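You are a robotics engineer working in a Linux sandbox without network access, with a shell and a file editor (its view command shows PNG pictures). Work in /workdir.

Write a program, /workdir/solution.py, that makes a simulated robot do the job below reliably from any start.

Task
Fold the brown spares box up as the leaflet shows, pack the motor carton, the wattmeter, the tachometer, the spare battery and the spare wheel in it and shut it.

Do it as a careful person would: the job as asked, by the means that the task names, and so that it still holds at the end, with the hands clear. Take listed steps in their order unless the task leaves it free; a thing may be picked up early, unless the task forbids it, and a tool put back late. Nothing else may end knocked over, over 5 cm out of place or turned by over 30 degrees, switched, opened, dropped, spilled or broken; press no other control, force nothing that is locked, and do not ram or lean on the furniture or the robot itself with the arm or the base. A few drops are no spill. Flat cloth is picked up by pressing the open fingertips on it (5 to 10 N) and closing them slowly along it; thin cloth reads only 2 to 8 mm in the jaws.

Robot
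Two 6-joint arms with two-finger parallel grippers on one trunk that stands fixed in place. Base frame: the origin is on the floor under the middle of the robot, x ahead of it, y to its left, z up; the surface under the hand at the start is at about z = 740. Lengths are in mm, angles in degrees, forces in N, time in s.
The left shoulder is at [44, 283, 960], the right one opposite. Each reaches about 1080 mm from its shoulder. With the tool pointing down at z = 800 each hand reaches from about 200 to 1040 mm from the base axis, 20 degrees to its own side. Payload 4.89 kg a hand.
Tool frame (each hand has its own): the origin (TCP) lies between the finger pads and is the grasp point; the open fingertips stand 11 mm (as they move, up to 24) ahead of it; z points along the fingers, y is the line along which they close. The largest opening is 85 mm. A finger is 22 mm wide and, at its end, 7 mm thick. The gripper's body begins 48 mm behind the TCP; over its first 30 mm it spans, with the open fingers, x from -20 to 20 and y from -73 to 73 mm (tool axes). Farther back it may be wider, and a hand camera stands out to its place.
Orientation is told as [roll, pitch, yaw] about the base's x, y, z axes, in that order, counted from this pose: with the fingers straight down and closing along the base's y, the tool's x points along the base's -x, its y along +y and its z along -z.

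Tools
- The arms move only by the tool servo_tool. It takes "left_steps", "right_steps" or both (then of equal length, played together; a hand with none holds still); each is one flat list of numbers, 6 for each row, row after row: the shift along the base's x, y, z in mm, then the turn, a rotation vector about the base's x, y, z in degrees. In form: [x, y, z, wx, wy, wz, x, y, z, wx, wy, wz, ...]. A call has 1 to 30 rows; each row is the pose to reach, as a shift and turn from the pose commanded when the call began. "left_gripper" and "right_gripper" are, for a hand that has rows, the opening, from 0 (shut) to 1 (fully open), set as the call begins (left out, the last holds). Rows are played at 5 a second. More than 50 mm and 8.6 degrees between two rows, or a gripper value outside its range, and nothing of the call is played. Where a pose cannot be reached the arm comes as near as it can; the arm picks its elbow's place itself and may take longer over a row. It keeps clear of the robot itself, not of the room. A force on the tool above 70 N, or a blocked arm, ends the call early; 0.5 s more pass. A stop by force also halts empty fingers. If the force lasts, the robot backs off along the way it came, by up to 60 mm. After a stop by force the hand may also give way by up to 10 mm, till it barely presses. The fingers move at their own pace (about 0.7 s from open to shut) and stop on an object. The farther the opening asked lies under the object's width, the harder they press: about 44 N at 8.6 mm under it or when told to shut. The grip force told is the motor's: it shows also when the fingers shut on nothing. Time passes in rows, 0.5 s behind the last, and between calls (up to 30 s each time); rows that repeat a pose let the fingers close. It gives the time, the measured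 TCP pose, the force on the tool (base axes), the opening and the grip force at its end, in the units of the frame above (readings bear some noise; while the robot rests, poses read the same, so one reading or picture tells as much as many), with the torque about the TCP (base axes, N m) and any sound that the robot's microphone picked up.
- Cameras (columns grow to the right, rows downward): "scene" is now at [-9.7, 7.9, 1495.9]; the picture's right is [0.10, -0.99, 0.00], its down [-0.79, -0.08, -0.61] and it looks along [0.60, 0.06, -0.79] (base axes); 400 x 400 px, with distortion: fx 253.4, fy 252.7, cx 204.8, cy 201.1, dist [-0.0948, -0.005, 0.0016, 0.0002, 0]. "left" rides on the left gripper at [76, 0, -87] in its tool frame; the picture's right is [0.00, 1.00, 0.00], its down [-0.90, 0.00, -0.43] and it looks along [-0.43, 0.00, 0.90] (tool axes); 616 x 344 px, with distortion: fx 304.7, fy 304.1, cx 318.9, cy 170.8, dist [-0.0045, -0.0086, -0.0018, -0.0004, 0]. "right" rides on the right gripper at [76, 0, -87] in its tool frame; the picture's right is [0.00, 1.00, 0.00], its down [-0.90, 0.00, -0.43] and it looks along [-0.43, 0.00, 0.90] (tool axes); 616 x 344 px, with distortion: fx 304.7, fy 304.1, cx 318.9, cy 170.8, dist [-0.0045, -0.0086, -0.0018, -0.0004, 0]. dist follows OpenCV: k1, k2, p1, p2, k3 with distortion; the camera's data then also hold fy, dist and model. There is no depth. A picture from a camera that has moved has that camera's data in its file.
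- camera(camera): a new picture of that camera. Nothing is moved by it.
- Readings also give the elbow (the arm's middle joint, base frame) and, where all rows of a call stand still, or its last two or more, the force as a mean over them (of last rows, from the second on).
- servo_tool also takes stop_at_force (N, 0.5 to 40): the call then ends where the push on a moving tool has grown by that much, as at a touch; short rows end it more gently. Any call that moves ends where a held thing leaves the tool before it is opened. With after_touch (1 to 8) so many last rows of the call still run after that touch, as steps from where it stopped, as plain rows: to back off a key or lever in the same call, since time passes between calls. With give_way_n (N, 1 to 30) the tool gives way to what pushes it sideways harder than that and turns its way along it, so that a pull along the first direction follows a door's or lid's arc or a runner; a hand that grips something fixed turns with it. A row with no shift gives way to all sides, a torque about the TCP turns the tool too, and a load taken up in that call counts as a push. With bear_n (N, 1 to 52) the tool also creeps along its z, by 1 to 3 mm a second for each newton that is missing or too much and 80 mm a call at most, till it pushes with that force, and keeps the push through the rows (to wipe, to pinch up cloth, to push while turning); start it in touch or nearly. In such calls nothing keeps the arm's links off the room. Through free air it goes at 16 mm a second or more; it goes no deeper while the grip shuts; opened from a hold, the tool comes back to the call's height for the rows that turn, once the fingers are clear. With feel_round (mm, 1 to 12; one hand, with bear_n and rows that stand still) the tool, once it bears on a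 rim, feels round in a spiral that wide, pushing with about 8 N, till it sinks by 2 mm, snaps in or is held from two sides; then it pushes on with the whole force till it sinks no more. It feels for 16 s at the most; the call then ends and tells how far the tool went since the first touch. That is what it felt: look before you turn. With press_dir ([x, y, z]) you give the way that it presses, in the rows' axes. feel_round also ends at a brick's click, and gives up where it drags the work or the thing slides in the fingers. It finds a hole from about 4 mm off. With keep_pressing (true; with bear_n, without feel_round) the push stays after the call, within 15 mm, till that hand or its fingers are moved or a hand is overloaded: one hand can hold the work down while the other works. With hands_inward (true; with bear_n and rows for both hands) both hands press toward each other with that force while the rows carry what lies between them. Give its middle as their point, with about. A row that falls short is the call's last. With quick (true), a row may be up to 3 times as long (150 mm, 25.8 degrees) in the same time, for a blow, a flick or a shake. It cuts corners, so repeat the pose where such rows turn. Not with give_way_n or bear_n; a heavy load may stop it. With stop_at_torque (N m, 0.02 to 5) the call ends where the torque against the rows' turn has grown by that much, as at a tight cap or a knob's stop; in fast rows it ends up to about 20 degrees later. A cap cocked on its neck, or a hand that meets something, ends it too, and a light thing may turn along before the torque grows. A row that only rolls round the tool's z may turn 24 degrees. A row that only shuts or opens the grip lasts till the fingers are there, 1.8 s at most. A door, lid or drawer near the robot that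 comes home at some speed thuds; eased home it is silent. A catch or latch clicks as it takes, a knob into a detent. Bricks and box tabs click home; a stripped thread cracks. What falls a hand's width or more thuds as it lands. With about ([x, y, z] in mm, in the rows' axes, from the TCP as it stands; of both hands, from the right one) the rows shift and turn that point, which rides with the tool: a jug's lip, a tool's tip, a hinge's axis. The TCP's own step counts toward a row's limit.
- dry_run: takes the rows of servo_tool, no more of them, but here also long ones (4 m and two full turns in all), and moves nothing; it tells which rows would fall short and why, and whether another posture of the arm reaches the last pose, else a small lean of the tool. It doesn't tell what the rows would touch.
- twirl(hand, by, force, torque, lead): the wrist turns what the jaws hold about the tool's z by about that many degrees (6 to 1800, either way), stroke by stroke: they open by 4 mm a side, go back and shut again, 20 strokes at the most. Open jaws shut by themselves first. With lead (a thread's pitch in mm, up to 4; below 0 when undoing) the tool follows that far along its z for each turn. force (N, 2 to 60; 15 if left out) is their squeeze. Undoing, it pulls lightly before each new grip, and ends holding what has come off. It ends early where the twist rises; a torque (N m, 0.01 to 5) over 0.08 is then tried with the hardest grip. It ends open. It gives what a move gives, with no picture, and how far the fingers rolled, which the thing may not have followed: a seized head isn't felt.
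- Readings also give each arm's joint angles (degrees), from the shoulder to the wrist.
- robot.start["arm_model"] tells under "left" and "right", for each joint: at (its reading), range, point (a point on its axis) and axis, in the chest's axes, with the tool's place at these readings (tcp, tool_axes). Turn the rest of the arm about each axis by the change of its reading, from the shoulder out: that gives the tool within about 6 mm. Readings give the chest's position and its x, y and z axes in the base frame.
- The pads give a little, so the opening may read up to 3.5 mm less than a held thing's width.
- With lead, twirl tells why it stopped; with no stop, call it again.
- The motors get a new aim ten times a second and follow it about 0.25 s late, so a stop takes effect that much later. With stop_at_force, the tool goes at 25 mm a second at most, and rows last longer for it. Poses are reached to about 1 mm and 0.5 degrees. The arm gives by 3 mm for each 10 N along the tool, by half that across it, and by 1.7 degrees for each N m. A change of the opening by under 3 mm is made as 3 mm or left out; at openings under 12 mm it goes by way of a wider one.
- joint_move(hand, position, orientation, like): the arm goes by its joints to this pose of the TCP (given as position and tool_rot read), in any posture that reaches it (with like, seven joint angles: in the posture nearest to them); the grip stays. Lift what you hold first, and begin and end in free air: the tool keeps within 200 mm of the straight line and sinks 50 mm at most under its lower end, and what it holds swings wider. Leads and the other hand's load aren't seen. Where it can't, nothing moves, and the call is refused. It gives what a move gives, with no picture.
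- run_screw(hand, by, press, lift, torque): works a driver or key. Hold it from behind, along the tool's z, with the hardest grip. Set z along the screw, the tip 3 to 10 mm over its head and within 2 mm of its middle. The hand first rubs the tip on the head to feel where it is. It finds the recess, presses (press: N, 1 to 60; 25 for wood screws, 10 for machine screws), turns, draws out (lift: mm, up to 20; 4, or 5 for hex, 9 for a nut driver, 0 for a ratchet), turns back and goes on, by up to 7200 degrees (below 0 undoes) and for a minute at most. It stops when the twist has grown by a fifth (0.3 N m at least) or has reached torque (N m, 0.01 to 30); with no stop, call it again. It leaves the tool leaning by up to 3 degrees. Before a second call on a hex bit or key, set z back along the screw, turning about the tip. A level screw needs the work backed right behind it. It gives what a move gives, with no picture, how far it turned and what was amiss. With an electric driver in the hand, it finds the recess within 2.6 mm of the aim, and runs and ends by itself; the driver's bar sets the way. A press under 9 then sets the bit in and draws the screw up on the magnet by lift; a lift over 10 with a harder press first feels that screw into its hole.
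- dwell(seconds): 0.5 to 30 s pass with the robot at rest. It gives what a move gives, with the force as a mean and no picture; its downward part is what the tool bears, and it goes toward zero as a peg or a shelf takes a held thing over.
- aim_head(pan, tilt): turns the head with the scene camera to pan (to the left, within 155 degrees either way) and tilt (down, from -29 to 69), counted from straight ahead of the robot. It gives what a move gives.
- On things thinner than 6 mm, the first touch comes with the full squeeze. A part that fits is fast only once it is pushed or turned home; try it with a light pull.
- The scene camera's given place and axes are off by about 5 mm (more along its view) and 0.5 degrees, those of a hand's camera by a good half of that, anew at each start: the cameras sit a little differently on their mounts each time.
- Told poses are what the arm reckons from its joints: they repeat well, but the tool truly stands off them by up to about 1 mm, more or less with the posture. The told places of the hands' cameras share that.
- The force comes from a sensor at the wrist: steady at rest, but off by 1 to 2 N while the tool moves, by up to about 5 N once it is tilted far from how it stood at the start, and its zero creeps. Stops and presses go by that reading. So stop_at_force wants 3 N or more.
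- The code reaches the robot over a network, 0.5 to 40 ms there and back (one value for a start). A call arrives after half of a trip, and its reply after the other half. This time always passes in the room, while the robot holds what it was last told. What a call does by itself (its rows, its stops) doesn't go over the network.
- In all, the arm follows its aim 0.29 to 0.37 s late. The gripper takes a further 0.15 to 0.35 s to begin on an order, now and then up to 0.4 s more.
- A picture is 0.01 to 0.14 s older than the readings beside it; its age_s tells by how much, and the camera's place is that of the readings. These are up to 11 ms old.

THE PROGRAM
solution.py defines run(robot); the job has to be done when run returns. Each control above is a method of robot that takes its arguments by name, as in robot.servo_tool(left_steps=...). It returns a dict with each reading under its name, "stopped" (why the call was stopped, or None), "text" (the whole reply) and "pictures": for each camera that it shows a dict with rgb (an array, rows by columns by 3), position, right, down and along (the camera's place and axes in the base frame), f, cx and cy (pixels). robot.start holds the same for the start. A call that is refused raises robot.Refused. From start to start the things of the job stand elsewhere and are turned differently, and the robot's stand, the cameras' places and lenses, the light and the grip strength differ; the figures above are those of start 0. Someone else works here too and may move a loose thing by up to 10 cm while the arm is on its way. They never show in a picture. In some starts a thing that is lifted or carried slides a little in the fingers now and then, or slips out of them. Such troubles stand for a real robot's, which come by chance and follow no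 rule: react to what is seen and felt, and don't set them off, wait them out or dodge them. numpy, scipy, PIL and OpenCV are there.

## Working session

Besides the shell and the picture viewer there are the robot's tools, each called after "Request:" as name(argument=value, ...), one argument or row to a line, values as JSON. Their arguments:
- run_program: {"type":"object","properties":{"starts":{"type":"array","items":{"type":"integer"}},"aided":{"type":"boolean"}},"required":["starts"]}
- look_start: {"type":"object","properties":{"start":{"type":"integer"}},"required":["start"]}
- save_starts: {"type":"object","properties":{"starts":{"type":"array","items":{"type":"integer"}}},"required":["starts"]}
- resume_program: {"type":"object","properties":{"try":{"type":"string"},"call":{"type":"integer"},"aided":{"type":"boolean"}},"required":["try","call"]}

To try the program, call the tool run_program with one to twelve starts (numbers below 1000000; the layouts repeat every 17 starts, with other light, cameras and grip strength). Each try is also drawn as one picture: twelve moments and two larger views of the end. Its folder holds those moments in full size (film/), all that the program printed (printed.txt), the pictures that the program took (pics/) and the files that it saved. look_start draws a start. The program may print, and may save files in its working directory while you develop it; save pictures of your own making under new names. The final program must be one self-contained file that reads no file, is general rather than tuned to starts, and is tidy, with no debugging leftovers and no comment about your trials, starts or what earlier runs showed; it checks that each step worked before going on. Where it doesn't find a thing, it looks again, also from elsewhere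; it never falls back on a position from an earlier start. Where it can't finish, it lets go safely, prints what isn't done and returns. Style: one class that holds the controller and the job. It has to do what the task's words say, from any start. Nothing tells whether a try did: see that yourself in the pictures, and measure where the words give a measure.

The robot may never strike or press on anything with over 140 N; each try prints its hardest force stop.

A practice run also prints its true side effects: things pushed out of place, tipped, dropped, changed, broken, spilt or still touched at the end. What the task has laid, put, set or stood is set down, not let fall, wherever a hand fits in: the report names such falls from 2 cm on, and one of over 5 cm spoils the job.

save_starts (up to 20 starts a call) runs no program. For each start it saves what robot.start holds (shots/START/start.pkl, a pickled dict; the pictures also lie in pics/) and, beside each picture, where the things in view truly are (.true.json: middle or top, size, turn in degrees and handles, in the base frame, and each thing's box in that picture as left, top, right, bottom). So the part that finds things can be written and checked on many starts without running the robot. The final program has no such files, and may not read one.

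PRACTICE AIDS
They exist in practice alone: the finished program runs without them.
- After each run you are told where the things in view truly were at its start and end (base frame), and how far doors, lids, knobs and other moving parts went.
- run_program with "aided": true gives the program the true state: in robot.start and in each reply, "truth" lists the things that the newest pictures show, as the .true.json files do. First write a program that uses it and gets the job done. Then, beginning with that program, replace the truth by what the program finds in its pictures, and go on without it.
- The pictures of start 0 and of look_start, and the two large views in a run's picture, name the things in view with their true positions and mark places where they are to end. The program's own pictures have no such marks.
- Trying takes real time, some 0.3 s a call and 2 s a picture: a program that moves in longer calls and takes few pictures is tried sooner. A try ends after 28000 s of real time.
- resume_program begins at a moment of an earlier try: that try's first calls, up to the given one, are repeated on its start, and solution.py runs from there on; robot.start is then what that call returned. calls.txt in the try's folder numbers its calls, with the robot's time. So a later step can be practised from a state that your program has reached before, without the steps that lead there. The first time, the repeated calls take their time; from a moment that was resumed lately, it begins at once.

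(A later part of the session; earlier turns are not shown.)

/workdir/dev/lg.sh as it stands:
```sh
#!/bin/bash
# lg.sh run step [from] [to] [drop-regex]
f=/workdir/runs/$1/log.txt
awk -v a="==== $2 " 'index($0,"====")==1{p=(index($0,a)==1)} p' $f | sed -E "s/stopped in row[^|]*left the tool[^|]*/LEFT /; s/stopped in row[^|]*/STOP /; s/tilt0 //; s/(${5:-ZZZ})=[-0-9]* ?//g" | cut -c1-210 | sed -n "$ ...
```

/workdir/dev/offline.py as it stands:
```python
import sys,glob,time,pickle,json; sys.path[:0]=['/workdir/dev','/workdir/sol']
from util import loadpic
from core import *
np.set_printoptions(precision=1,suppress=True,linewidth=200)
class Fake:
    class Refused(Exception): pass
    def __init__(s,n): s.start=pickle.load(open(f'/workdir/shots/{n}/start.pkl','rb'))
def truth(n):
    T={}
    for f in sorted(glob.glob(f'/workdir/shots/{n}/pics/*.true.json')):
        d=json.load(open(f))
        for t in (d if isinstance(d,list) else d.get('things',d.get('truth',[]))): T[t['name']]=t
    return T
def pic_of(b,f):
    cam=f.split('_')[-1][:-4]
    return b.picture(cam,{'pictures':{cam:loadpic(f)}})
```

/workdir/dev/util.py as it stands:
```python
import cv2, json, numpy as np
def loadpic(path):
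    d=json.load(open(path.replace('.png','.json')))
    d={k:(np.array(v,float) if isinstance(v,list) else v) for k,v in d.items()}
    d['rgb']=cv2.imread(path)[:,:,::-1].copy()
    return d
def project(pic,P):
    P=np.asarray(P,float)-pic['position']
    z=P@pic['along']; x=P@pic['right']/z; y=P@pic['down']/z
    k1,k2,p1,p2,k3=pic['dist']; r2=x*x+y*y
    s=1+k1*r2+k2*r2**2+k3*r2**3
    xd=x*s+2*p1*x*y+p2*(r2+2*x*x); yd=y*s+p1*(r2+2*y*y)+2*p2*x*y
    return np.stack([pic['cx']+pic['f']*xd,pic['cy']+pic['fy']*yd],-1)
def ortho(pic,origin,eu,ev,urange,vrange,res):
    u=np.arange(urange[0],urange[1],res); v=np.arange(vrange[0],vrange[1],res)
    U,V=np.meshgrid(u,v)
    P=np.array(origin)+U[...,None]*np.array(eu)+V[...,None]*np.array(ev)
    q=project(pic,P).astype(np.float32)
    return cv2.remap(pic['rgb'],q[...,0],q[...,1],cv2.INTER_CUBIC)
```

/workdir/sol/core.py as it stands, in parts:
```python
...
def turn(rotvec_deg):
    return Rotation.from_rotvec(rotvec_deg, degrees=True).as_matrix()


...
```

Request:
run_program(
  starts=[136,139,144,148,150,152],
  aided=true,
)

```text
start 136: the program ran to its end; ended at 854 s after 381 calls; force stops 0; side effects: none; picture: runs/056_start136/film.png
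truly, at the start (base frame, mm): brown spares box middle [604.0, -151.0, 756.0], turned -174.0 degrees; motor carton middle [732.0, 239.0, 766.0], turned -90.0 degrees; brown spares box inside top [605.0, -153.0, 758.0], turned -174.0 degrees; wattmeter middle [642.0, 240.0, 765.0], turned -90.0 degrees; tachometer middle [552.0, 240.0, 765.0], turned -90.0 degrees; spare battery middle [807.0, 161.0, 766.0], turned -4.0 degrees; spare wheel middle [561.0, 142.0, 763.0], turned -90.0 degrees; brown spares box left back ear middle [735.0, -260.0, 756.0], turned to 0.0 degrees (shut 90.0, open 0.0); brown spares box back wall middle [618.0, -274.0, 756.0], turned to -0.0 degrees (shut 90.0, open 0.0); brown spares box left side middle [722.0, -138.0, 756.0], turned to 0.0 degrees (shut 90.0, open 0.0); packing board middle [634.0, -155.0, 747.0], turned -90.0 degrees; brown spares box left lid wing middle [738.0, -383.0, 756.0], turned to 0.0 degrees (shut 90.0, open 0.0); brown spares box lid middle [631.0, -391.0, 756.0], turned to 0.0 degrees (shut 90.0, open 0.0); brown spares box right back ear middle [500.0, -286.0, 756.0], turned to 0.0 degrees (shut 90.0, open 0.0); brown spares box right side middle [487.0, -164.0, 756.0], turned to 0.0 degrees (shut 90.0, open 0.0); brown spares box left front ear middle [708.0, -17.0, 756.0], turned to -0.0 degrees (shut 90.0, open 0.0)
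truly, at the end (base frame, mm): brown spares box middle [616.0, -144.0, 756.0], turned -172.0 degrees; motor carton middle [564.0, -118.0, 769.0], turned 8.0 degrees; brown spares box inside top [616.0, -145.0, 758.0], turned -172.0 degrees; wattmeter middle [678.0, -183.0, 768.0], turned 99.0 degrees; tachometer middle [566.0, -198.0, 768.0], turned 97.0 degrees; spare battery middle [622.0, -191.0, 769.0], turned -81.0 degrees; spare wheel middle [639.0, -97.0, 766.0], turned -120.0 degrees; brown spares box wall top middle [602.0, -51.0, 810.0], turned to 83.7 degrees (shut 90.0, open 0.0); brown spares box lid middle [617.0, -151.0, 808.0], turned to 93.4 degrees (shut 90.0, open 0.0); brown spares box front wall middle [602.0, -48.0, 783.0], turned to 89.5 degrees (shut 90.0, open 0.0); brown spares box inner wall middle [603.0, -55.0, 784.0], turned to 95.5 degrees (shut 90.0, open 0.0); brown spares box lid flap middle [603.0, -59.0, 784.0], turned to 86.4 degrees (shut 90.0, open 0.0); brown spares box left lid wing middle [700.0, -135.0, 787.0], turned to 95.0 degrees (shut 90.0, open 0.0); brown spares box right lid wing middle [531.0, -160.0, 787.0], turned to 93.2 degrees (shut 90.0, open 0.0); brown spares box left side middle [706.0, -130.0, 783.0], turned to 89.5 degrees (shut 90.0, open 0.0); brown spares box right side middle [525.0, -157.0, 783.0], turned to 89.5 degrees (shut 90.0, open 0.0)
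truly, parts that move: brown spares box left back ear turns from 90 (shut) to 0 (open) degrees: 0 at the start, -25.8 to 148.8 on the way, 84.7 at the end; brown spares box back wall turns from 90 (shut) to 0 (open) degrees: -0 at the start, -0 to 90.5 on the way, 36 at the end; brown spares box left side turns from 90 (shut) to 0 (open) degrees: 0 at the start, 0 to 145.6 on the way, 89.5 at the end; brown spares box left lid wing turns from 90 (shut) to 0 (open) degrees: 0 at the start, 0 to 162.9 on the way, 95 at the end; brown spares box lid turns from 90 (shut) to 0 (open) degrees: 0 at the start, -0.1 to 93.4 on the way, 93.4 at the end; brown spares box right back ear turns from 90 (shut) to 0 (open) degrees: 0 at the start, -27.9 to 147.9 on the way, 84.8 at the end; brown spares box right side turns from 90 (shut) to 0 (open) degrees: 0 at the start, 0 to 146.7 on the way, 89.5 at the end; brown spares box left front ear turns from 90 (shut) to 0 (open) degrees: -0 at the start, -25.8 to 146.2 on the way, 89.6 at the end
The box is folded, packed and shut.
t=854

start 139: the program ran to its end; ended at 865 s after 390 calls; force stops 0; side effects: none; picture: runs/056_start139/film.png
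truly, at the start (base frame, mm): brown spares box middle [687.0, -125.0, 756.0], turned -179.0 degrees; motor carton middle [774.0, 229.0, 766.0], turned -89.0 degrees; brown spares box inside top [687.0, -127.0, 758.0], turned -179.0 degrees; wattmeter middle [684.0, 228.0, 765.0], turned -89.0 degrees; tachometer middle [594.0, 227.0, 765.0], turned -89.0 degrees; spare battery middle [846.0, 131.0, 766.0], turned 56.0 degrees; spare wheel middle [605.0, 129.0, 763.0], turned -89.0 degrees; brown spares box right side middle [569.0, -127.0, 756.0], turned to 0.0 degrees (shut 90.0, open 0.0); brown spares box right back ear middle [570.0, -249.0, 756.0], turned to 0.0 degrees (shut 90.0, open 0.0); brown spares box right front ear middle [568.0, -4.0, 756.0], turned to -0.0 degrees (shut 90.0, open 0.0); packing board middle [683.0, -167.0, 747.0], turned -89.0 degrees; brown spares box back wall middle [688.0, -249.0, 756.0], turned to -0.0 degrees (shut 90.0, open 0.0); brown spares box front wall middle [686.0, -2.0, 756.0], turned to -0.0 degrees (shut 90.0, open 0.0); brown spares box wall top middle [686.0, 28.0, 756.0], turned to -0.0 degrees (shut 90.0, open 0.0); brown spares box right lid wing middle [582.0, -371.0, 756.0], turned to 0.0 degrees (shut 90.0, open 0.0); brown spares box inner wall middle [685.0, 57.0, 756.0], turned to 0.0 degrees (shut 90.0, open 0.0)
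truly, at the end (base frame, mm): brown spares box middle [688.0, -108.0, 756.0], turned -179.0 degrees; motor carton middle [643.0, -75.0, 769.0], turned 1.0 degrees; brown spares box inside top [688.0, -110.0, 758.0], turned -179.0 degrees; wattmeter middle [746.0, -155.0, 768.0], turned 91.0 degrees; tachometer middle [632.0, -154.0, 768.0], turned 89.0 degrees; spare battery middle [689.0, -151.0, 769.0], turned -89.0 degrees; spare wheel middle [718.0, -64.0, 766.0], turned -120.0 degrees; brown spares box wall top middle [687.0, -15.0, 810.0], turned to 85.9 degrees (shut 90.0, open 0.0); brown spares box lid middle [688.0, -115.0, 807.0], turned to 93.8 degrees (shut 90.0, open 0.0); brown spares box front wall middle [687.0, -12.0, 783.0], turned to 89.5 degrees (shut 90.0, open 0.0); brown spares box inner wall middle [687.0, -19.0, 784.0], turned to 93.4 degrees (shut 90.0, open 0.0); brown spares box lid flap middle [687.0, -23.0, 782.0], turned to 86.0 degrees (shut 90.0, open 0.0); brown spares box left lid wing middle [773.0, -111.0, 786.0], turned to 94.6 degrees (shut 90.0, open 0.0); brown spares box right lid wing middle [602.0, -113.0, 786.0], turned to 93.4 degrees (shut 90.0, open 0.0); brown spares box left side middle [779.0, -107.0, 783.0], turned to 89.5 degrees (shut 90.0, open 0.0); brown spares box right side middle [596.0, -109.0, 783.0], turned to 89.5 degrees (shut 90.0, open 0.0)
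truly, parts that move: brown spares box right side turns from 90 (shut) to 0 (open) degrees: 0 at the start, 0 to 147.2 on the way, 89.5 at the end; brown spares box right back ear turns from 90 (shut) to 0 (open) degrees: 0 at the start, -28.9 to 146.9 on the way, 84.5 at the end; brown spares box right front ear turns from 90 (shut) to 0 (open) degrees: -0 at the start, -28.9 to 148.8 on the way, 89.6 at the end; brown spares box back wall turns from 90 (shut) to 0 (open) degrees: -0 at the start, -0 to 90.5 on the way, 35.8 at the end; brown spares box front wall turns from 90 (shut) to 0 (open) degrees: -0 at the start, -0 to 93.2 on the way, 89.5 at the end; brown spares box wall top turns from 90 (shut) to 0 (open) degrees: -0 at the start, -0 to 86.4 on the way, 85.9 at the end; brown spares box right lid wing turns from 90 (shut) to 0 (open) degrees: 0 at the start, 0 to 160.1 on the way, 93.4 at the end; brown spares box inner wall turns from 90 (shut) to 0 (open) degrees: 0 at the start, 0 to 120.5 on the way, 93.4 at the end
The box is folded, packed and shut.
t=864

start 144: the program ran to its end; ended at 838 s after 377 calls; force stops 0; side effects: none; picture: runs/056_start144/film.png
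truly, at the start (base frame, mm): brown spares box middle [639.0, -103.0, 756.0], turned 178.0 degrees; motor carton middle [738.0, 248.0, 766.0], turned -92.0 degrees; brown spares box inside top [639.0, -105.0, 758.0], turned 178.0 degrees; wattmeter middle [648.0, 250.0, 765.0], turned -92.0 degrees; tachometer middle [558.0, 252.0, 765.0], turned -92.0 degrees; spare battery middle [756.0, 137.0, 766.0], turned -21.0 degrees; spare wheel middle [566.0, 154.0, 763.0], turned -92.0 degrees; brown spares box back wall middle [636.0, -226.0, 756.0], turned to -0.0 degrees (shut 90.0, open 0.0); packing board middle [633.0, -145.0, 747.0], turned -92.0 degrees; brown spares box left back ear middle [754.0, -229.0, 756.0], turned to 0.0 degrees (shut 90.0, open 0.0); brown spares box left side middle [757.0, -106.0, 756.0], turned to 0.0 degrees (shut 90.0, open 0.0); brown spares box right back ear middle [518.0, -223.0, 756.0], turned to 0.0 degrees (shut 90.0, open 0.0); brown spares box lid middle [633.0, -344.0, 756.0], turned to 0.0 degrees (shut 90.0, open 0.0); brown spares box right side middle [521.0, -100.0, 756.0], turned to 0.0 degrees (shut 90.0, open 0.0); brown spares box left lid wing middle [740.0, -351.0, 756.0], turned to 0.0 degrees (shut 90.0, open 0.0); brown spares box front wall middle [642.0, 20.0, 756.0], turned to -0.0 degrees (shut 90.0, open 0.0)
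truly, at the end (base frame, mm): brown spares box middle [658.0, -108.0, 756.0], turned 179.0 degrees; motor carton middle [610.0, -72.0, 769.0], turned 179.0 degrees; brown spares box inside top [658.0, -109.0, 758.0], turned 179.0 degrees; wattmeter middle [713.0, -157.0, 768.0], turned -90.0 degrees; tachometer middle [600.0, -155.0, 768.0], turned -92.0 degrees; spare battery middle [656.0, -156.0, 769.0], turned -91.0 degrees; spare wheel middle [690.0, -66.0, 766.0], turned -123.0 degrees; brown spares box wall top middle [660.0, -14.0, 810.0], turned to 84.9 degrees (shut 90.0, open 0.0); brown spares box lid middle [658.0, -114.0, 807.0], turned to 92.5 degrees (shut 90.0, open 0.0); brown spares box front wall middle [660.0, -11.0, 783.0], turned to 89.5 degrees (shut 90.0, open 0.0); brown spares box inner wall middle [660.0, -18.0, 784.0], turned to 94.3 degrees (shut 90.0, open 0.0); brown spares box lid flap middle [660.0, -22.0, 783.0], turned to 87.5 degrees (shut 90.0, open 0.0); brown spares box left lid wing middle [743.0, -113.0, 786.0], turned to 95.3 degrees (shut 90.0, open 0.0); brown spares box right lid wing middle [572.0, -109.0, 786.0], turned to 93.8 degrees (shut 90.0, open 0.0); brown spares box left side middle [749.0, -110.0, 783.0], turned to 89.4 degrees (shut 90.0, open 0.0); brown spares box right side middle [566.0, -105.0, 783.0], turned to 89.4 degrees (shut 90.0, open 0.0)
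truly, parts that move: brown spares box back wall turns from 90 (shut) to 0 (open) degrees: -0 at the start, -0 to 90.5 on the way, 36.1 at the end; brown spares box left back ear turns from 90 (shut) to 0 (open) degrees: 0 at the start, -26.4 to 146.6 on the way, 84.5 at the end; brown spares box left side turns from 90 (shut) to 0 (open) degrees: 0 at the start, 0 to 145.8 on the way, 89.4 at the end; brown spares box right back ear turns from 90 (shut) to 0 (open) degrees: 0 at the start, -28.3 to 148.6 on the way, 84.7 at the end; brown spares box lid turns from 90 (shut) to 0 (open) degrees: 0 at the start, -0.3 to 92.5 on the way, 92.5 at the end; brown spares box right side turns from 90 (shut) to 0 (open) degrees: 0 at the start, 0 to 147 on the way, 89.4 at the end; brown spares box left lid wing turns from 90 (shut) to 0 (open) degrees: 0 at the start, 0 to 163 on the way, 95.3 at the end; brown spares box front wall turns from 90 (shut) to 0 (open) degrees: -0 at the start, -0 to 92.7 on the way, 89.5 at the end
The box is folded, packed and shut.
t=838

start 148: the program ran to its end; ended at 930 s after 412 calls; force stops 0; side effects: none; picture: runs/056_start148/film.png
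truly, at the start (base frame, mm): brown spares box middle [685.0, -106.0, 756.0], turned -179.0 degrees; motor carton middle [767.0, 249.0, 766.0], turned -89.0 degrees; brown spares box inside top [685.0, -108.0, 758.0], turned -179.0 degrees; wattmeter middle [677.0, 247.0, 765.0], turned -89.0 degrees; tachometer middle [587.0, 245.0, 765.0], turned -89.0 degrees; spare battery middle [794.0, 179.0, 766.0], turned 4.0 degrees; spare wheel middle [600.0, 147.0, 763.0], turned -89.0 degrees; brown spares box right side middle [567.0, -109.0, 756.0], turned to 0.0 degrees (shut 90.0, open 0.0); brown spares box right back ear middle [570.0, -231.0, 756.0], turned to 0.0 degrees (shut 90.0, open 0.0); packing board middle [681.0, -148.0, 747.0], turned -89.0 degrees; brown spares box back wall middle [688.0, -229.0, 756.0], turned to -0.0 degrees (shut 90.0, open 0.0); brown spares box right front ear middle [565.0, 14.0, 756.0], turned to -0.0 degrees (shut 90.0, open 0.0); brown spares box front wall middle [683.0, 17.0, 756.0], turned to -0.0 degrees (shut 90.0, open 0.0); brown spares box wall top middle [682.0, 47.0, 756.0], turned to -0.0 degrees (shut 90.0, open 0.0); brown spares box left side middle [803.0, -103.0, 756.0], turned to 0.0 degrees (shut 90.0, open 0.0); brown spares box inner wall middle [681.0, 77.0, 756.0], turned to 0.0 degrees (shut 90.0, open 0.0)
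truly, at the end (base frame, mm): brown spares box middle [672.0, -119.0, 756.0], turned -179.0 degrees; motor carton middle [626.0, -87.0, 769.0], turned 1.0 degrees; brown spares box inside top [672.0, -121.0, 758.0], turned -179.0 degrees; wattmeter middle [730.0, -166.0, 768.0], turned 93.0 degrees; tachometer middle [618.0, -167.0, 768.0], turned 90.0 degrees; spare battery middle [674.0, -166.0, 769.0], turned -89.0 degrees; spare wheel middle [702.0, -75.0, 766.0], turned -120.0 degrees; brown spares box wall top middle [670.0, -26.0, 810.0], turned to 84.0 degrees (shut 90.0, open 0.0); brown spares box lid middle [672.0, -126.0, 808.0], turned to 93.3 degrees (shut 90.0, open 0.0); brown spares box front wall middle [670.0, -22.0, 783.0], turned to 89.5 degrees (shut 90.0, open 0.0); brown spares box inner wall middle [670.0, -29.0, 784.0], turned to 95.2 degrees (shut 90.0, open 0.0); brown spares box lid flap middle [670.0, -34.0, 784.0], turned to 86.5 degrees (shut 90.0, open 0.0); brown spares box left lid wing middle [757.0, -121.0, 787.0], turned to 95.0 degrees (shut 90.0, open 0.0); brown spares box right lid wing middle [586.0, -125.0, 787.0], turned to 92.6 degrees (shut 90.0, open 0.0); brown spares box left side middle [764.0, -117.0, 783.0], turned to 89.5 degrees (shut 90.0, open 0.0); brown spares box right side middle [580.0, -121.0, 783.0], turned to 89.5 degrees (shut 90.0, open 0.0)
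truly, parts that move: brown spares box right side turns from 90 (shut) to 0 (open) degrees: 0 at the start, 0 to 148 on the way, 89.5 at the end; brown spares box right back ear turns from 90 (shut) to 0 (open) degrees: 0 at the start, -32.7 to 148.6 on the way, 85.1 at the end; brown spares box back wall turns from 90 (shut) to 0 (open) degrees: -0 at the start, -0.2 to 90.5 on the way, 35.8 at the end; brown spares box right front ear turns from 90 (shut) to 0 (open) degrees: -0 at the start, -32.7 to 148.9 on the way, 89.6 at the end; brown spares box front wall turns from 90 (shut) to 0 (open) degrees: -0 at the start, -0 to 92.7 on the way, 89.5 at the end; brown spares box wall top turns from 90 (shut) to 0 (open) degrees: -0 at the start, -0 to 84.6 on the way, 84 at the end; brown spares box left side turns from 90 (shut) to 0 (open) degrees: 0 at the start, 0 to 146.5 on the way, 89.5 at the end; brown spares box inner wall turns from 90 (shut) to 0 (open) degrees: 0 at the start, 0 to 120.9 on the way, 95.2 at the end
Trying to pack the spare battery: the spare battery was not gripped squarely.
The box is folded, packed and shut.
t=930

start 150: the program ran to its end; ended at 818 s after 377 calls; force stops 0; side effects: none; picture: runs/056_start150/film.png
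truly, at the start (base frame, mm): brown spares box middle [628.0, -81.0, 756.0], turned -180.0 degrees; motor carton middle [716.0, 273.0, 766.0], turned -90.0 degrees; brown spares box inside top [628.0, -83.0, 758.0], turned -180.0 degrees; wattmeter middle [626.0, 272.0, 765.0], turned -90.0 degrees; tachometer middle [536.0, 272.0, 765.0], turned -90.0 degrees; spare battery middle [820.0, 174.0, 757.0], turned 91.0 degrees; spare wheel middle [546.0, 174.0, 763.0], turned -90.0 degrees; brown spares box back wall middle [628.0, -204.0, 756.0], turned to -0.0 degrees (shut 90.0, open 0.0); packing board middle [623.0, -123.0, 747.0], turned -90.0 degrees; brown spares box right side middle [510.0, -82.0, 756.0], turned to 0.0 degrees (shut 90.0, open 0.0); brown spares box right back ear middle [510.0, -204.0, 756.0], turned to 0.0 degrees (shut 90.0, open 0.0); brown spares box left side middle [746.0, -80.0, 756.0], turned to 0.0 degrees (shut 90.0, open 0.0); brown spares box left back ear middle [746.0, -203.0, 756.0], turned to 0.0 degrees (shut 90.0, open 0.0); brown spares box front wall middle [627.0, 42.0, 756.0], turned to -0.0 degrees (shut 90.0, open 0.0); brown spares box lid middle [629.0, -322.0, 756.0], turned to 0.0 degrees (shut 90.0, open 0.0); brown spares box right front ear middle [509.0, 41.0, 756.0], turned to -0.0 degrees (shut 90.0, open 0.0)
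truly, at the end (base frame, mm): brown spares box middle [645.0, -87.0, 756.0], turned -179.0 degrees; motor carton middle [596.0, -54.0, 769.0], turned -179.0 degrees; brown spares box inside top [645.0, -88.0, 758.0], turned -179.0 degrees; wattmeter middle [702.0, -135.0, 768.0], turned -88.0 degrees; tachometer middle [589.0, -137.0, 768.0], turned -90.0 degrees; spare battery middle [648.0, -133.0, 775.0], turned -90.0 degrees; spare wheel middle [676.0, -42.0, 766.0], turned -121.0 degrees; brown spares box wall top middle [644.0, 7.0, 810.0], turned to 84.8 degrees (shut 90.0, open 0.0); brown spares box lid middle [645.0, -94.0, 808.0], turned to 93.4 degrees (shut 90.0, open 0.0); brown spares box front wall middle [644.0, 10.0, 783.0], turned to 89.5 degrees (shut 90.0, open 0.0); brown spares box inner wall middle [644.0, 3.0, 784.0], turned to 94.4 degrees (shut 90.0, open 0.0); brown spares box right lid wing middle [559.0, -92.0, 787.0], turned to 94.0 degrees (shut 90.0, open 0.0); brown spares box left lid wing middle [730.0, -90.0, 787.0], turned to 95.1 degrees (shut 90.0, open 0.0); brown spares box right side middle [553.0, -88.0, 783.0], turned to 89.5 degrees (shut 90.0, open 0.0); brown spares box left side middle [736.0, -86.0, 783.0], turned to 89.5 degrees (shut 90.0, open 0.0); brown spares box back wall middle [646.0, -184.0, 783.0], turned to 87.7 degrees (shut 90.0, open 0.0)
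truly, parts that move: brown spares box back wall turns from 90 (shut) to 0 (open) degrees: -0 at the start, -0 to 90.5 on the way, 87.7 at the end; brown spares box right side turns from 90 (shut) to 0 (open) degrees: 0 at the start, 0 to 146.9 on the way, 89.5 at the end; brown spares box right back ear turns from 90 (shut) to 0 (open) degrees: 0 at the start, -27.9 to 147.5 on the way, 84.5 at the end; brown spares box left side turns from 90 (shut) to 0 (open) degrees: 0 at the start, 0 to 146.2 on the way, 89.5 at the end; brown spares box left back ear turns from 90 (shut) to 0 (open) degrees: 0 at the start, -27.4 to 146.3 on the way, 84.5 at the end; brown spares box front wall turns from 90 (shut) to 0 (open) degrees: -0 at the start, -0 to 92.9 on the way, 89.5 at the end; brown spares box lid turns from 90 (shut) to 0 (open) degrees: 0 at the start, -0.2 to 93.4 on the way, 93.4 at the end; brown spares box right front ear turns from 90 (shut) to 0 (open) degrees: -0 at the start, -27.9 to 148.4 on the way, 89.6 at the end
The box is folded, packed and shut.
t=818

start 152: the program ran to its end; ended at 977 s after 427 calls; force stops 0; side effects: none; picture: runs/056_start152/film.png
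truly, at the start (base frame, mm): brown spares box middle [470.0, -579.0, 756.0], turned 135.0 degrees; motor carton middle [783.0, -392.0, 766.0], turned -135.0 degrees; brown spares box inside top [468.0, -580.0, 758.0], turned 135.0 degrees; wattmeter middle [719.0, -329.0, 765.0], turned -135.0 degrees; tachometer middle [655.0, -265.0, 765.0], turned -135.0 degrees; spare battery middle [721.0, -535.0, 766.0], turned 131.0 degrees; spare wheel middle [593.0, -342.0, 763.0], turned -135.0 degrees; brown spares box left side middle [553.0, -662.0, 756.0], turned to 0.0 degrees (shut 90.0, open 0.0); brown spares box left front ear middle [640.0, -575.0, 756.0], turned to -0.0 degrees (shut 90.0, open 0.0); brown spares box front wall middle [557.0, -492.0, 756.0], turned to -0.0 degrees (shut 90.0, open 0.0); packing board middle [437.0, -605.0, 747.0], turned -135.0 degrees; brown spares box wall top middle [578.0, -470.0, 756.0], turned to -0.0 degrees (shut 90.0, open 0.0); brown spares box left back ear middle [467.0, -749.0, 756.0], turned to 0.0 degrees (shut 90.0, open 0.0); brown spares box back wall middle [383.0, -666.0, 756.0], turned to -0.0 degrees (shut 90.0, open 0.0); brown spares box inner wall middle [599.0, -450.0, 756.0], turned to 0.0 degrees (shut 90.0, open 0.0); spares box leaflet middle [654.0, -836.0, 873.0], turned -142.0 degrees
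truly, at the end (base frame, mm): wattmeter middle [554.0, -440.0, 768.0], turned -106.0 degrees; brown spares box wall top middle [544.0, -288.0, 810.0], turned to 86.3 degrees (shut 90.0, open 0.0); brown spares box lid middle [513.0, -383.0, 808.0], turned to 93.3 degrees (shut 90.0, open 0.0); brown spares box front wall middle [545.0, -285.0, 783.0], turned to 89.5 degrees (shut 90.0, open 0.0); brown spares box inner wall middle [543.0, -291.0, 784.0], turned to 92.9 degrees (shut 90.0, open 0.0); brown spares box lid flap middle [541.0, -296.0, 784.0], turned to 86.5 degrees (shut 90.0, open 0.0); brown spares box left lid wing middle [595.0, -407.0, 787.0], turned to 94.4 degrees (shut 90.0, open 0.0); brown spares box right lid wing middle [432.0, -354.0, 787.0], turned to 93.7 degrees (shut 90.0, open 0.0); brown spares box left side middle [603.0, -405.0, 783.0], turned to 89.5 degrees (shut 90.0, open 0.0); brown spares box right side middle [428.0, -349.0, 783.0], turned to 89.5 degrees (shut 90.0, open 0.0); packing board middle [437.0, -606.0, 747.0], turned -135.0 degrees
truly, parts that move: brown spares box left side turns from 90 (shut) to 0 (open) degrees: 0 at the start, 0 to 145.9 on the way, 89.5 at the end; brown spares box left front ear turns from 90 (shut) to 0 (open) degrees: -0 at the start, -26.7 to 147.9 on the way, 89.6 at the end; brown spares box front wall turns from 90 (shut) to 0 (open) degrees: -0 at the start, -0 to 93.2 on the way, 89.5 at the end; brown spares box wall top turns from 90 (shut) to 0 (open) degrees: -0 at the start, -0 to 86.9 on the way, 86.3 at the end; brown spares box left back ear turns from 90 (shut) to 0 (open) degrees: 0 at the start, -26.7 to 149.3 on the way, 84.8 at the end; brown spares box back wall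 turns from 90 (shut) to 0 (open) degrees: -0 at the start, -0.4 to 36 on the way, 35.6 at the end; brown spares box inner wall turns from 90 (shut) to 0 (open) degrees: 0 at the start, 0 to 121.2 on the way, 92.9 at the end; brown spares box right side turns from 90 (shut) to 0 (open) degrees: 0 at the start, 0 to 147.2 on the way, 89.5 at the end
The box is folded, packed and shut.
t=977
```

```bash
cd /workdir; dev/lg.sh 056_start148 23 1 24 'FW|IW|LFE|LLW|L|LF|RLW|WT|BW|RFE|RS|LS|RBE|LBE'; grep -h "^====" runs/056_start148/log.txt | sed 's/==== //' | tr '\n' ';'; for f in runs/05[56]_*/log.txt; do grep -oE "hardest[^|]*" $f | tail -1; done; cat runs/056_start148/printed.txt
```

```text
==== 23 pack the spare battery (call 349)
    GRASP [127.  297.   88.8] [ 3.  10.   0.5] room 48
350 801.1 hover_over     L tip[127.  297.5  89. ] F[-0.1  0.  -0.1] o85.3 | err[ 0.8 -1.5  0.1] 
351 PIC left
    SPARES batt[120.7 296.8]e[-7.2 -0.4  0.5]
    GRASP [120.7 297.6   5.9] [3.4 5.  0.3] room 8
352 803.5 pick_spare     L tip[121.6 296.7  80.4] F[-0.3  0.   0.6] o54.0 | err[ 0.8 -1.5  0.1] 
353 805.0 pick_spare     L tip[120.2 298.3  33.9] F[-1.  -0.2  1. ] o54.0 | err[ 0.8 -1.5  0.1] 
354 806.8 pick_spare     L tip[119.8 298.1   5.6] F[-0.2 -0.4  0.5] o54.0 | err[ 0.8 -1.5  0.1] 
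355 809.7 pick_spare     L tip[119.9 298.1   5.7] F[ 0.2 -0.5  0.5] o0.0 | err[ 0.8 -1.5  0.1] 
356 811.8 pick_spare     L tip[119.9 298.1   5.7] F[-0.  -0.3  0.3] o44.3 | err[ 0.8 -1.5  0.1] 
!!!! RuntimeError('the spare battery was not gripped squarely')
357 813.3 lift_clear     L tip[120.1 297.9 110.2] F[-0.3 -0.1 -0.7] o44.3 | err[ 0.8 -1.5  0.1] 
358 814.3 lift_clear     R tip[  -2.  -347.3  109.8] F[-1.6  1.  -0.3] o60.1 | err[ 0.8 -1.5  0.1] 
    GRASP [120.7 297.6  86.9] [3.4 5.  0.3] room 38
359 816.7 hover_over     L tip[120.  297.9  86.8] F[ 0.4 -0.   0.3] o84.8 | err[ 0.8 -1.5  0.1] 
360 PIC left
    SPARES
361 820.8 picture_from   L tip[  7.1 271.8 220. ] F[-0.6  0.   0.2] o84.8 | err[ 0.8 -1.5  0.1] 
362 PIC left
    SPARES watt[ 57.4 -50.9]e[ 1.2 -5.4  0.1] tach[-55.3 -51.6]e[-0.5 -6.2  1.6] batt[ 53.4 287.3]e[-2.3 -1.3  0.3] whee[-66.9 268.6]e[-0.2 -0.3 -4.2]
    GRASP [ 53.4 287.3  85. ] [ 3.2  0.  -0. ] room 29
363 824.8 hover_over     L tip[ 52.9 287.3  85.1] F[ 0.1 -0.   0.3] o84.8 | err[ 0.8 -1.5  0.1] 
364 PIC left
0 find the blank (call 1);1 look for the lamp (call 23);2 fold the near side (call 28);3 make way for the far side (call 46);4 fold the far side (call 46);5 make way for the walls (call 64);6 learn the left camera (call 82);7 fold the near front ear (call 82);8 fold the far front ear (call 96);9 fold the near back ear (call 110);10 fold the far back ear (call 123);11 fold and lock the front wall (call 136);12 make way for the lid (call 185);13 fold the back wall (call 196);14 lay the lid back (call 212);15 fold the near wing (call 218);16 fold the far wing (call 237);17 fold the flap (call 257);18 stand the lid up (call 275);19 pack the motor carton (call 296);20 pack the wattmeter (call 311);21 pack the tachometer (call 328);22 spread the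 meters (call 345);23 pack the spare battery (call 349);24 pack the spare wheel (call 379);25 check the packing (call 394);26 shut the lid (call 396);Trying to pack the spare battery: the spare battery was not gripped squarely.
The box is folded, packed and shut.
t=930
```

View /workdir/runs/056_start152/film.png

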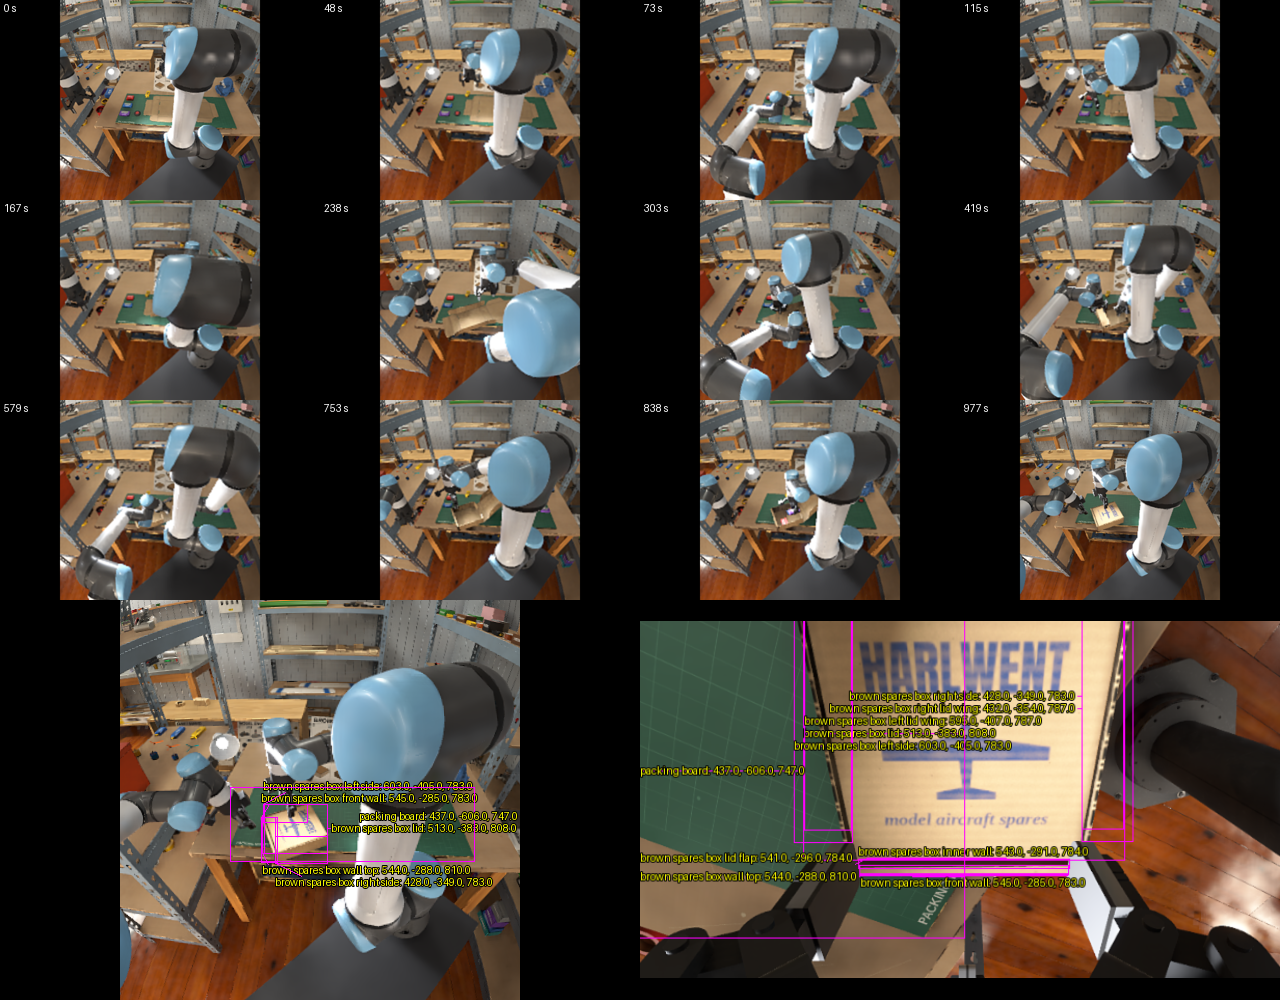

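```bash
cd /workdir && cat dev/dry.py; python3 - <<'E'
exec(open('/workdir/dev/offline.py').read())
for n in range(17):
    T=truth(n); b=T.get('packing board'); x=T.get('brown spares box')
    s=Fake(n).start
    if b: 
        yaw=b['yaw']+90; c=np.array(b['centre'][:2]); loc=-c@turn(Z*yaw)[:2,:2]
        print(n,'board',c,round(yaw,1),'robot in board frame',loc,'chest',s['chest position'],s['head pan, tilt'])
E
```

```text
# dry simulation: perfect robot without physics, to catch plain errors and look at the plans
exec(open('/workdir/dev/offline.py').read())
import traceback, os
VERB=os.environ.get('VERB')
class Dry(BoxPacker):
    def __init__(s,n):
        super().__init__(Fake(n)); s.T=truth(n); s.op={h:85. for h in HANDS}; s.worst={}; s.rows=0; s.cur=''; s.out=[]
    def measured(s,h): return s.command[h] if hasattr(s,'command') else super().measured(h)
    def opening(s,h): return s.op[h]
    def force(s,h): return s.fake_force
    fake_force=vec(0,0,30)
    def move(s,hand,path,opening=None,step=40,spin=8,hold=0,**o):
        rows=s.between([s.aim(hand)]+path,step,spin); s.rows+=len(rows)+hold+2.5
        if opening is not None: s.op[hand]=opening
        who=traceback.extract_stack(limit=3)
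        if who[1].name=='slide_box' and opening==0: s.op[hand]=3
        if who[0].name=='pick_spare' and opening==0: s.op[hand]=SPARES[s.item][3][1]
        st=s.strain(hand,rows); g=s.gap(s.hand_balls(hand,rows,s.op[hand]),s.hand_balls(OTHER[hand],[s.aim(OTHER[hand])],s.op[OTHER[hand]]))
        if st>9: s.out.append('%s:%s strain %.0f'%(s.cur,hand[0],st))
        rg=s.room_gap(s.hand_balls(hand,rows,s.op[hand]))
        if rg<0:
            B=s.hand_balls(hand,rows,s.op[hand]); i=np.argmin([s.room_gap(x[None]) for x in B]); s.out.append('%s:%s ROOM %.0f ball %d %s'%(s.cur,hand[0],rg,i%30,s.to_box(s.to_world(B[i,:3]),s.board[0]).round()))
        if g<5: s.out.append('%s:%s gap %.0f'%(s.cur,hand[0],g)); VERB and print([f.name for f in traceback.extract_stack()][-5:],hand,s.aim(hand)[0].round(),tool_angles(s.aim(hand)[1]).round(),[(p.round(),tool_angles(R).round()) for p,R in path],'other',s.aim(OTHER[hand])[0].round(),tool_angles(s.aim(OTHER[hand])[1]).round())
        s.command[hand]=s.tcp_of(*rows[-1]); s.clicks=2
        if 'bear_n' in o and 'keep_pressing' not in o:
            p,R=s.command[hand]; s.command[hand]=p+vec(*o['press_dir'])*7,R
            s.fake_force=-10*vec(*o['press_dir'])@turn(Z*s.place[2])+30*Z
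        return False
    def study_bench(s):
        tb=s.T['brown spares box']; s.place=vec(*tb['centre'][:2],wrap(tb['yaw']+180))
        c=s.to_world(vec(29,-7,0) if n==0 else vec(-5,-42,0)); s.board=vec(*c[:2],0 if n==0 else s.place[2]),vec(169,449)
        for m in SPARES:
            if m in s.T: s.spares[m]=vec(*s.T[m]['centre'][:2],s.T[m]['yaw'])
        if n==16: s.scout='right'
        else: s.mount['left']+=0.01
    def picture(s,c,r=None): return None
    def bright_discs(s,p): s.lamp=s.to_world(vec(145,505,247),s.board[0]); return []
    def pick_spare(s,name):
        s.item=name; r=super().pick_spare(name); s.out.append('%s%s'%(name.split()[-1][:4],tool_angles(s.aim(s.scout)[1]).round().astype(int))); return r
    def let_go(s,h):
        s.spares[s.item]=vec(*s.to_world(s.aim(h)[0])[:2],tool_angles(s.aim(h)[1])[0]+s.place[2]); s.T[s.item]=dict(centre=s.spares[s.item],yaw=s.spares[s.item][2])
        if 'way' in s.cur: s.out.append('aside%s'%s.to_box(s.to_world(s.aim(h)[0]),s.board[0])[:2].round())
        super().let_go(h)
    def fit_box(s,*a,**k): pass
    def borne_out(s,*a): return True
    def agreement(s,*a): return 100,0
    def project(s,pic,p): return p
    def sample(s,*a): return np.ones(1)
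    def note_spares(s,pic):
        for m in SPARES:
            if m not in s.spares: s.spares[m]=vec(*s.T[m]['centre'][:2],s.T[m]['yaw'])
        return s.spares
    def check_folded(s,hand,rests,v):
        s.angles.update(rests); s.survey(hand,[((0, v, 220), -90 if v > 0 else 90)])
    def look_into_tray(s,names):
        s.survey(s.scout,TRAY_VIEWS)
        for m in names: s.spares[m]=vec(*s.to_world(vec(*SPARES[m][4],0))[:2],SPARES[m][5]+s.place[2])
    def find_spare(s,*a): return None
    def plan_pin(s,*a,**k):
        p=super().plan_pin(*a,**k); s.pins.append('%s%s%s'%(a[0][0],p[0][:2].round().astype(int),tool_angles(p[1]).round().astype(int))); return p
    def lock_tabs(s,h,w): s.out.append('way%d'%w); super().lock_tabs(h,w)
    def best_place(s,*a):
        p=super().best_place(*a); s.out.append('to%s%+.0f'%(s.to_box(vec(*p[:2],0),s.board[0])[:2].round(),p[2]-s.board[0][2]) if p is not s.place else 'stay'); return p
    def attempt(s,what,step,*a):
        s.cur=what
        try: step(*a,0)
        except RuntimeError as e:
            if 'did not come up' not in str(e): s.out.append('%s: %s'%(what,e))
            else: s.angles.update({'back wall':30,'lid':4})
            s.unpin()
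        return True
class P(dict):
    def __missing__(s,k): return None
Dry.picture=lambda s,c,r=None:P()
for n in map(int,sys.argv[1:]):
    t=time.time(); b=Dry(n); b.pins=[]; b.run(); print(n,'time %.0f cpu %.0f'%(b.rows/5,time.time()-t),*dict.fromkeys(b.out),sep=' | '); print('    ',*b.pins)
0 board [ 634. -155.] 0.0 robot in board frame [-634.  155.] chest [0.0, -0.2, 960.1] [5.9, 52.6]
1 board [ 635. -155.] -1.0 robot in board frame [-637.6  143.9] chest [0.0, 0.1, 959.8] [-3.1, 38.6]
2 board [731. -91.] 1.0 robot in board frame [-729.3  103.7] chest [0.1, -0.1, 960.0] [8.4, 38.5]
3 board [ 683. -167.] 1.0 robot in board frame [-680.   178.9] chest [0.2, 0.1, 960.0] [4.2, 43.0]
4 board [691. -85.] 0.0 robot in board frame [-691.   85.] chest [0.1, 0.1, 959.8] [19.3, 53.7]
5 board [671.  15.] 0.0 robot in board frame [-671.  -15.] chest [0.2, 0.0, 960.1] [11.7, 47.1]
6 board [730. -15.] 0.0 robot in board frame [-730.   15.] chest [0.1, -0.1, 960.2] [9.5, 45.0]
7 board [ 738. -159.] 0.0 robot in board frame [-738.  159.] chest [-0.2, -0.2, 960.1] [4.6, 34.1]
8 board [ 633. -145.] -2.0 robot in board frame [-637.7  122.8] chest [-0.1, 0.1, 960.0] [7.9, 50.2]
9 board [ 678. -150.] -2.0 robot in board frame [-682.8  126.2] chest [0.1, 0.0, 960.0] [-7.5, 47.4]
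10 board [ 635. -141.] 1.0 robot in board frame [-632.4  152.1] chest [0.0, -0.0, 960.1] [10.5, 58.8]
11 board [740. -48.] 1.0 robot in board frame [-739.    60.9] chest [0.1, 0.1, 960.1] [18.7, 35.9]
12 board [ 681. -148.] 1.0 robot in board frame [-678.3  159.9] chest [0.1, -0.1, 960.0] [-6.0, 43.3]
13 board [780. -61.] 1.0 robot in board frame [-778.8   74.6] chest [-0.1, 0.1, 959.9] [18.3, 41.7]
14 board [ 623. -123.] 0.0 robot in board frame [-623.  123.] chest [-0.2, -0.0, 959.7] [6.5, 39.4]
15 board [ 683. -155.] 0.0 robot in board frame [-683.  155.] chest [-0.3, 0.1, 960.0] [2.2, 43.5]
16 board [ 437. -605.] -45.0 robot in board frame [-736.8  118.8] chest [-0.1, 0.1, 959.9] [-33.4, 45.6]
```

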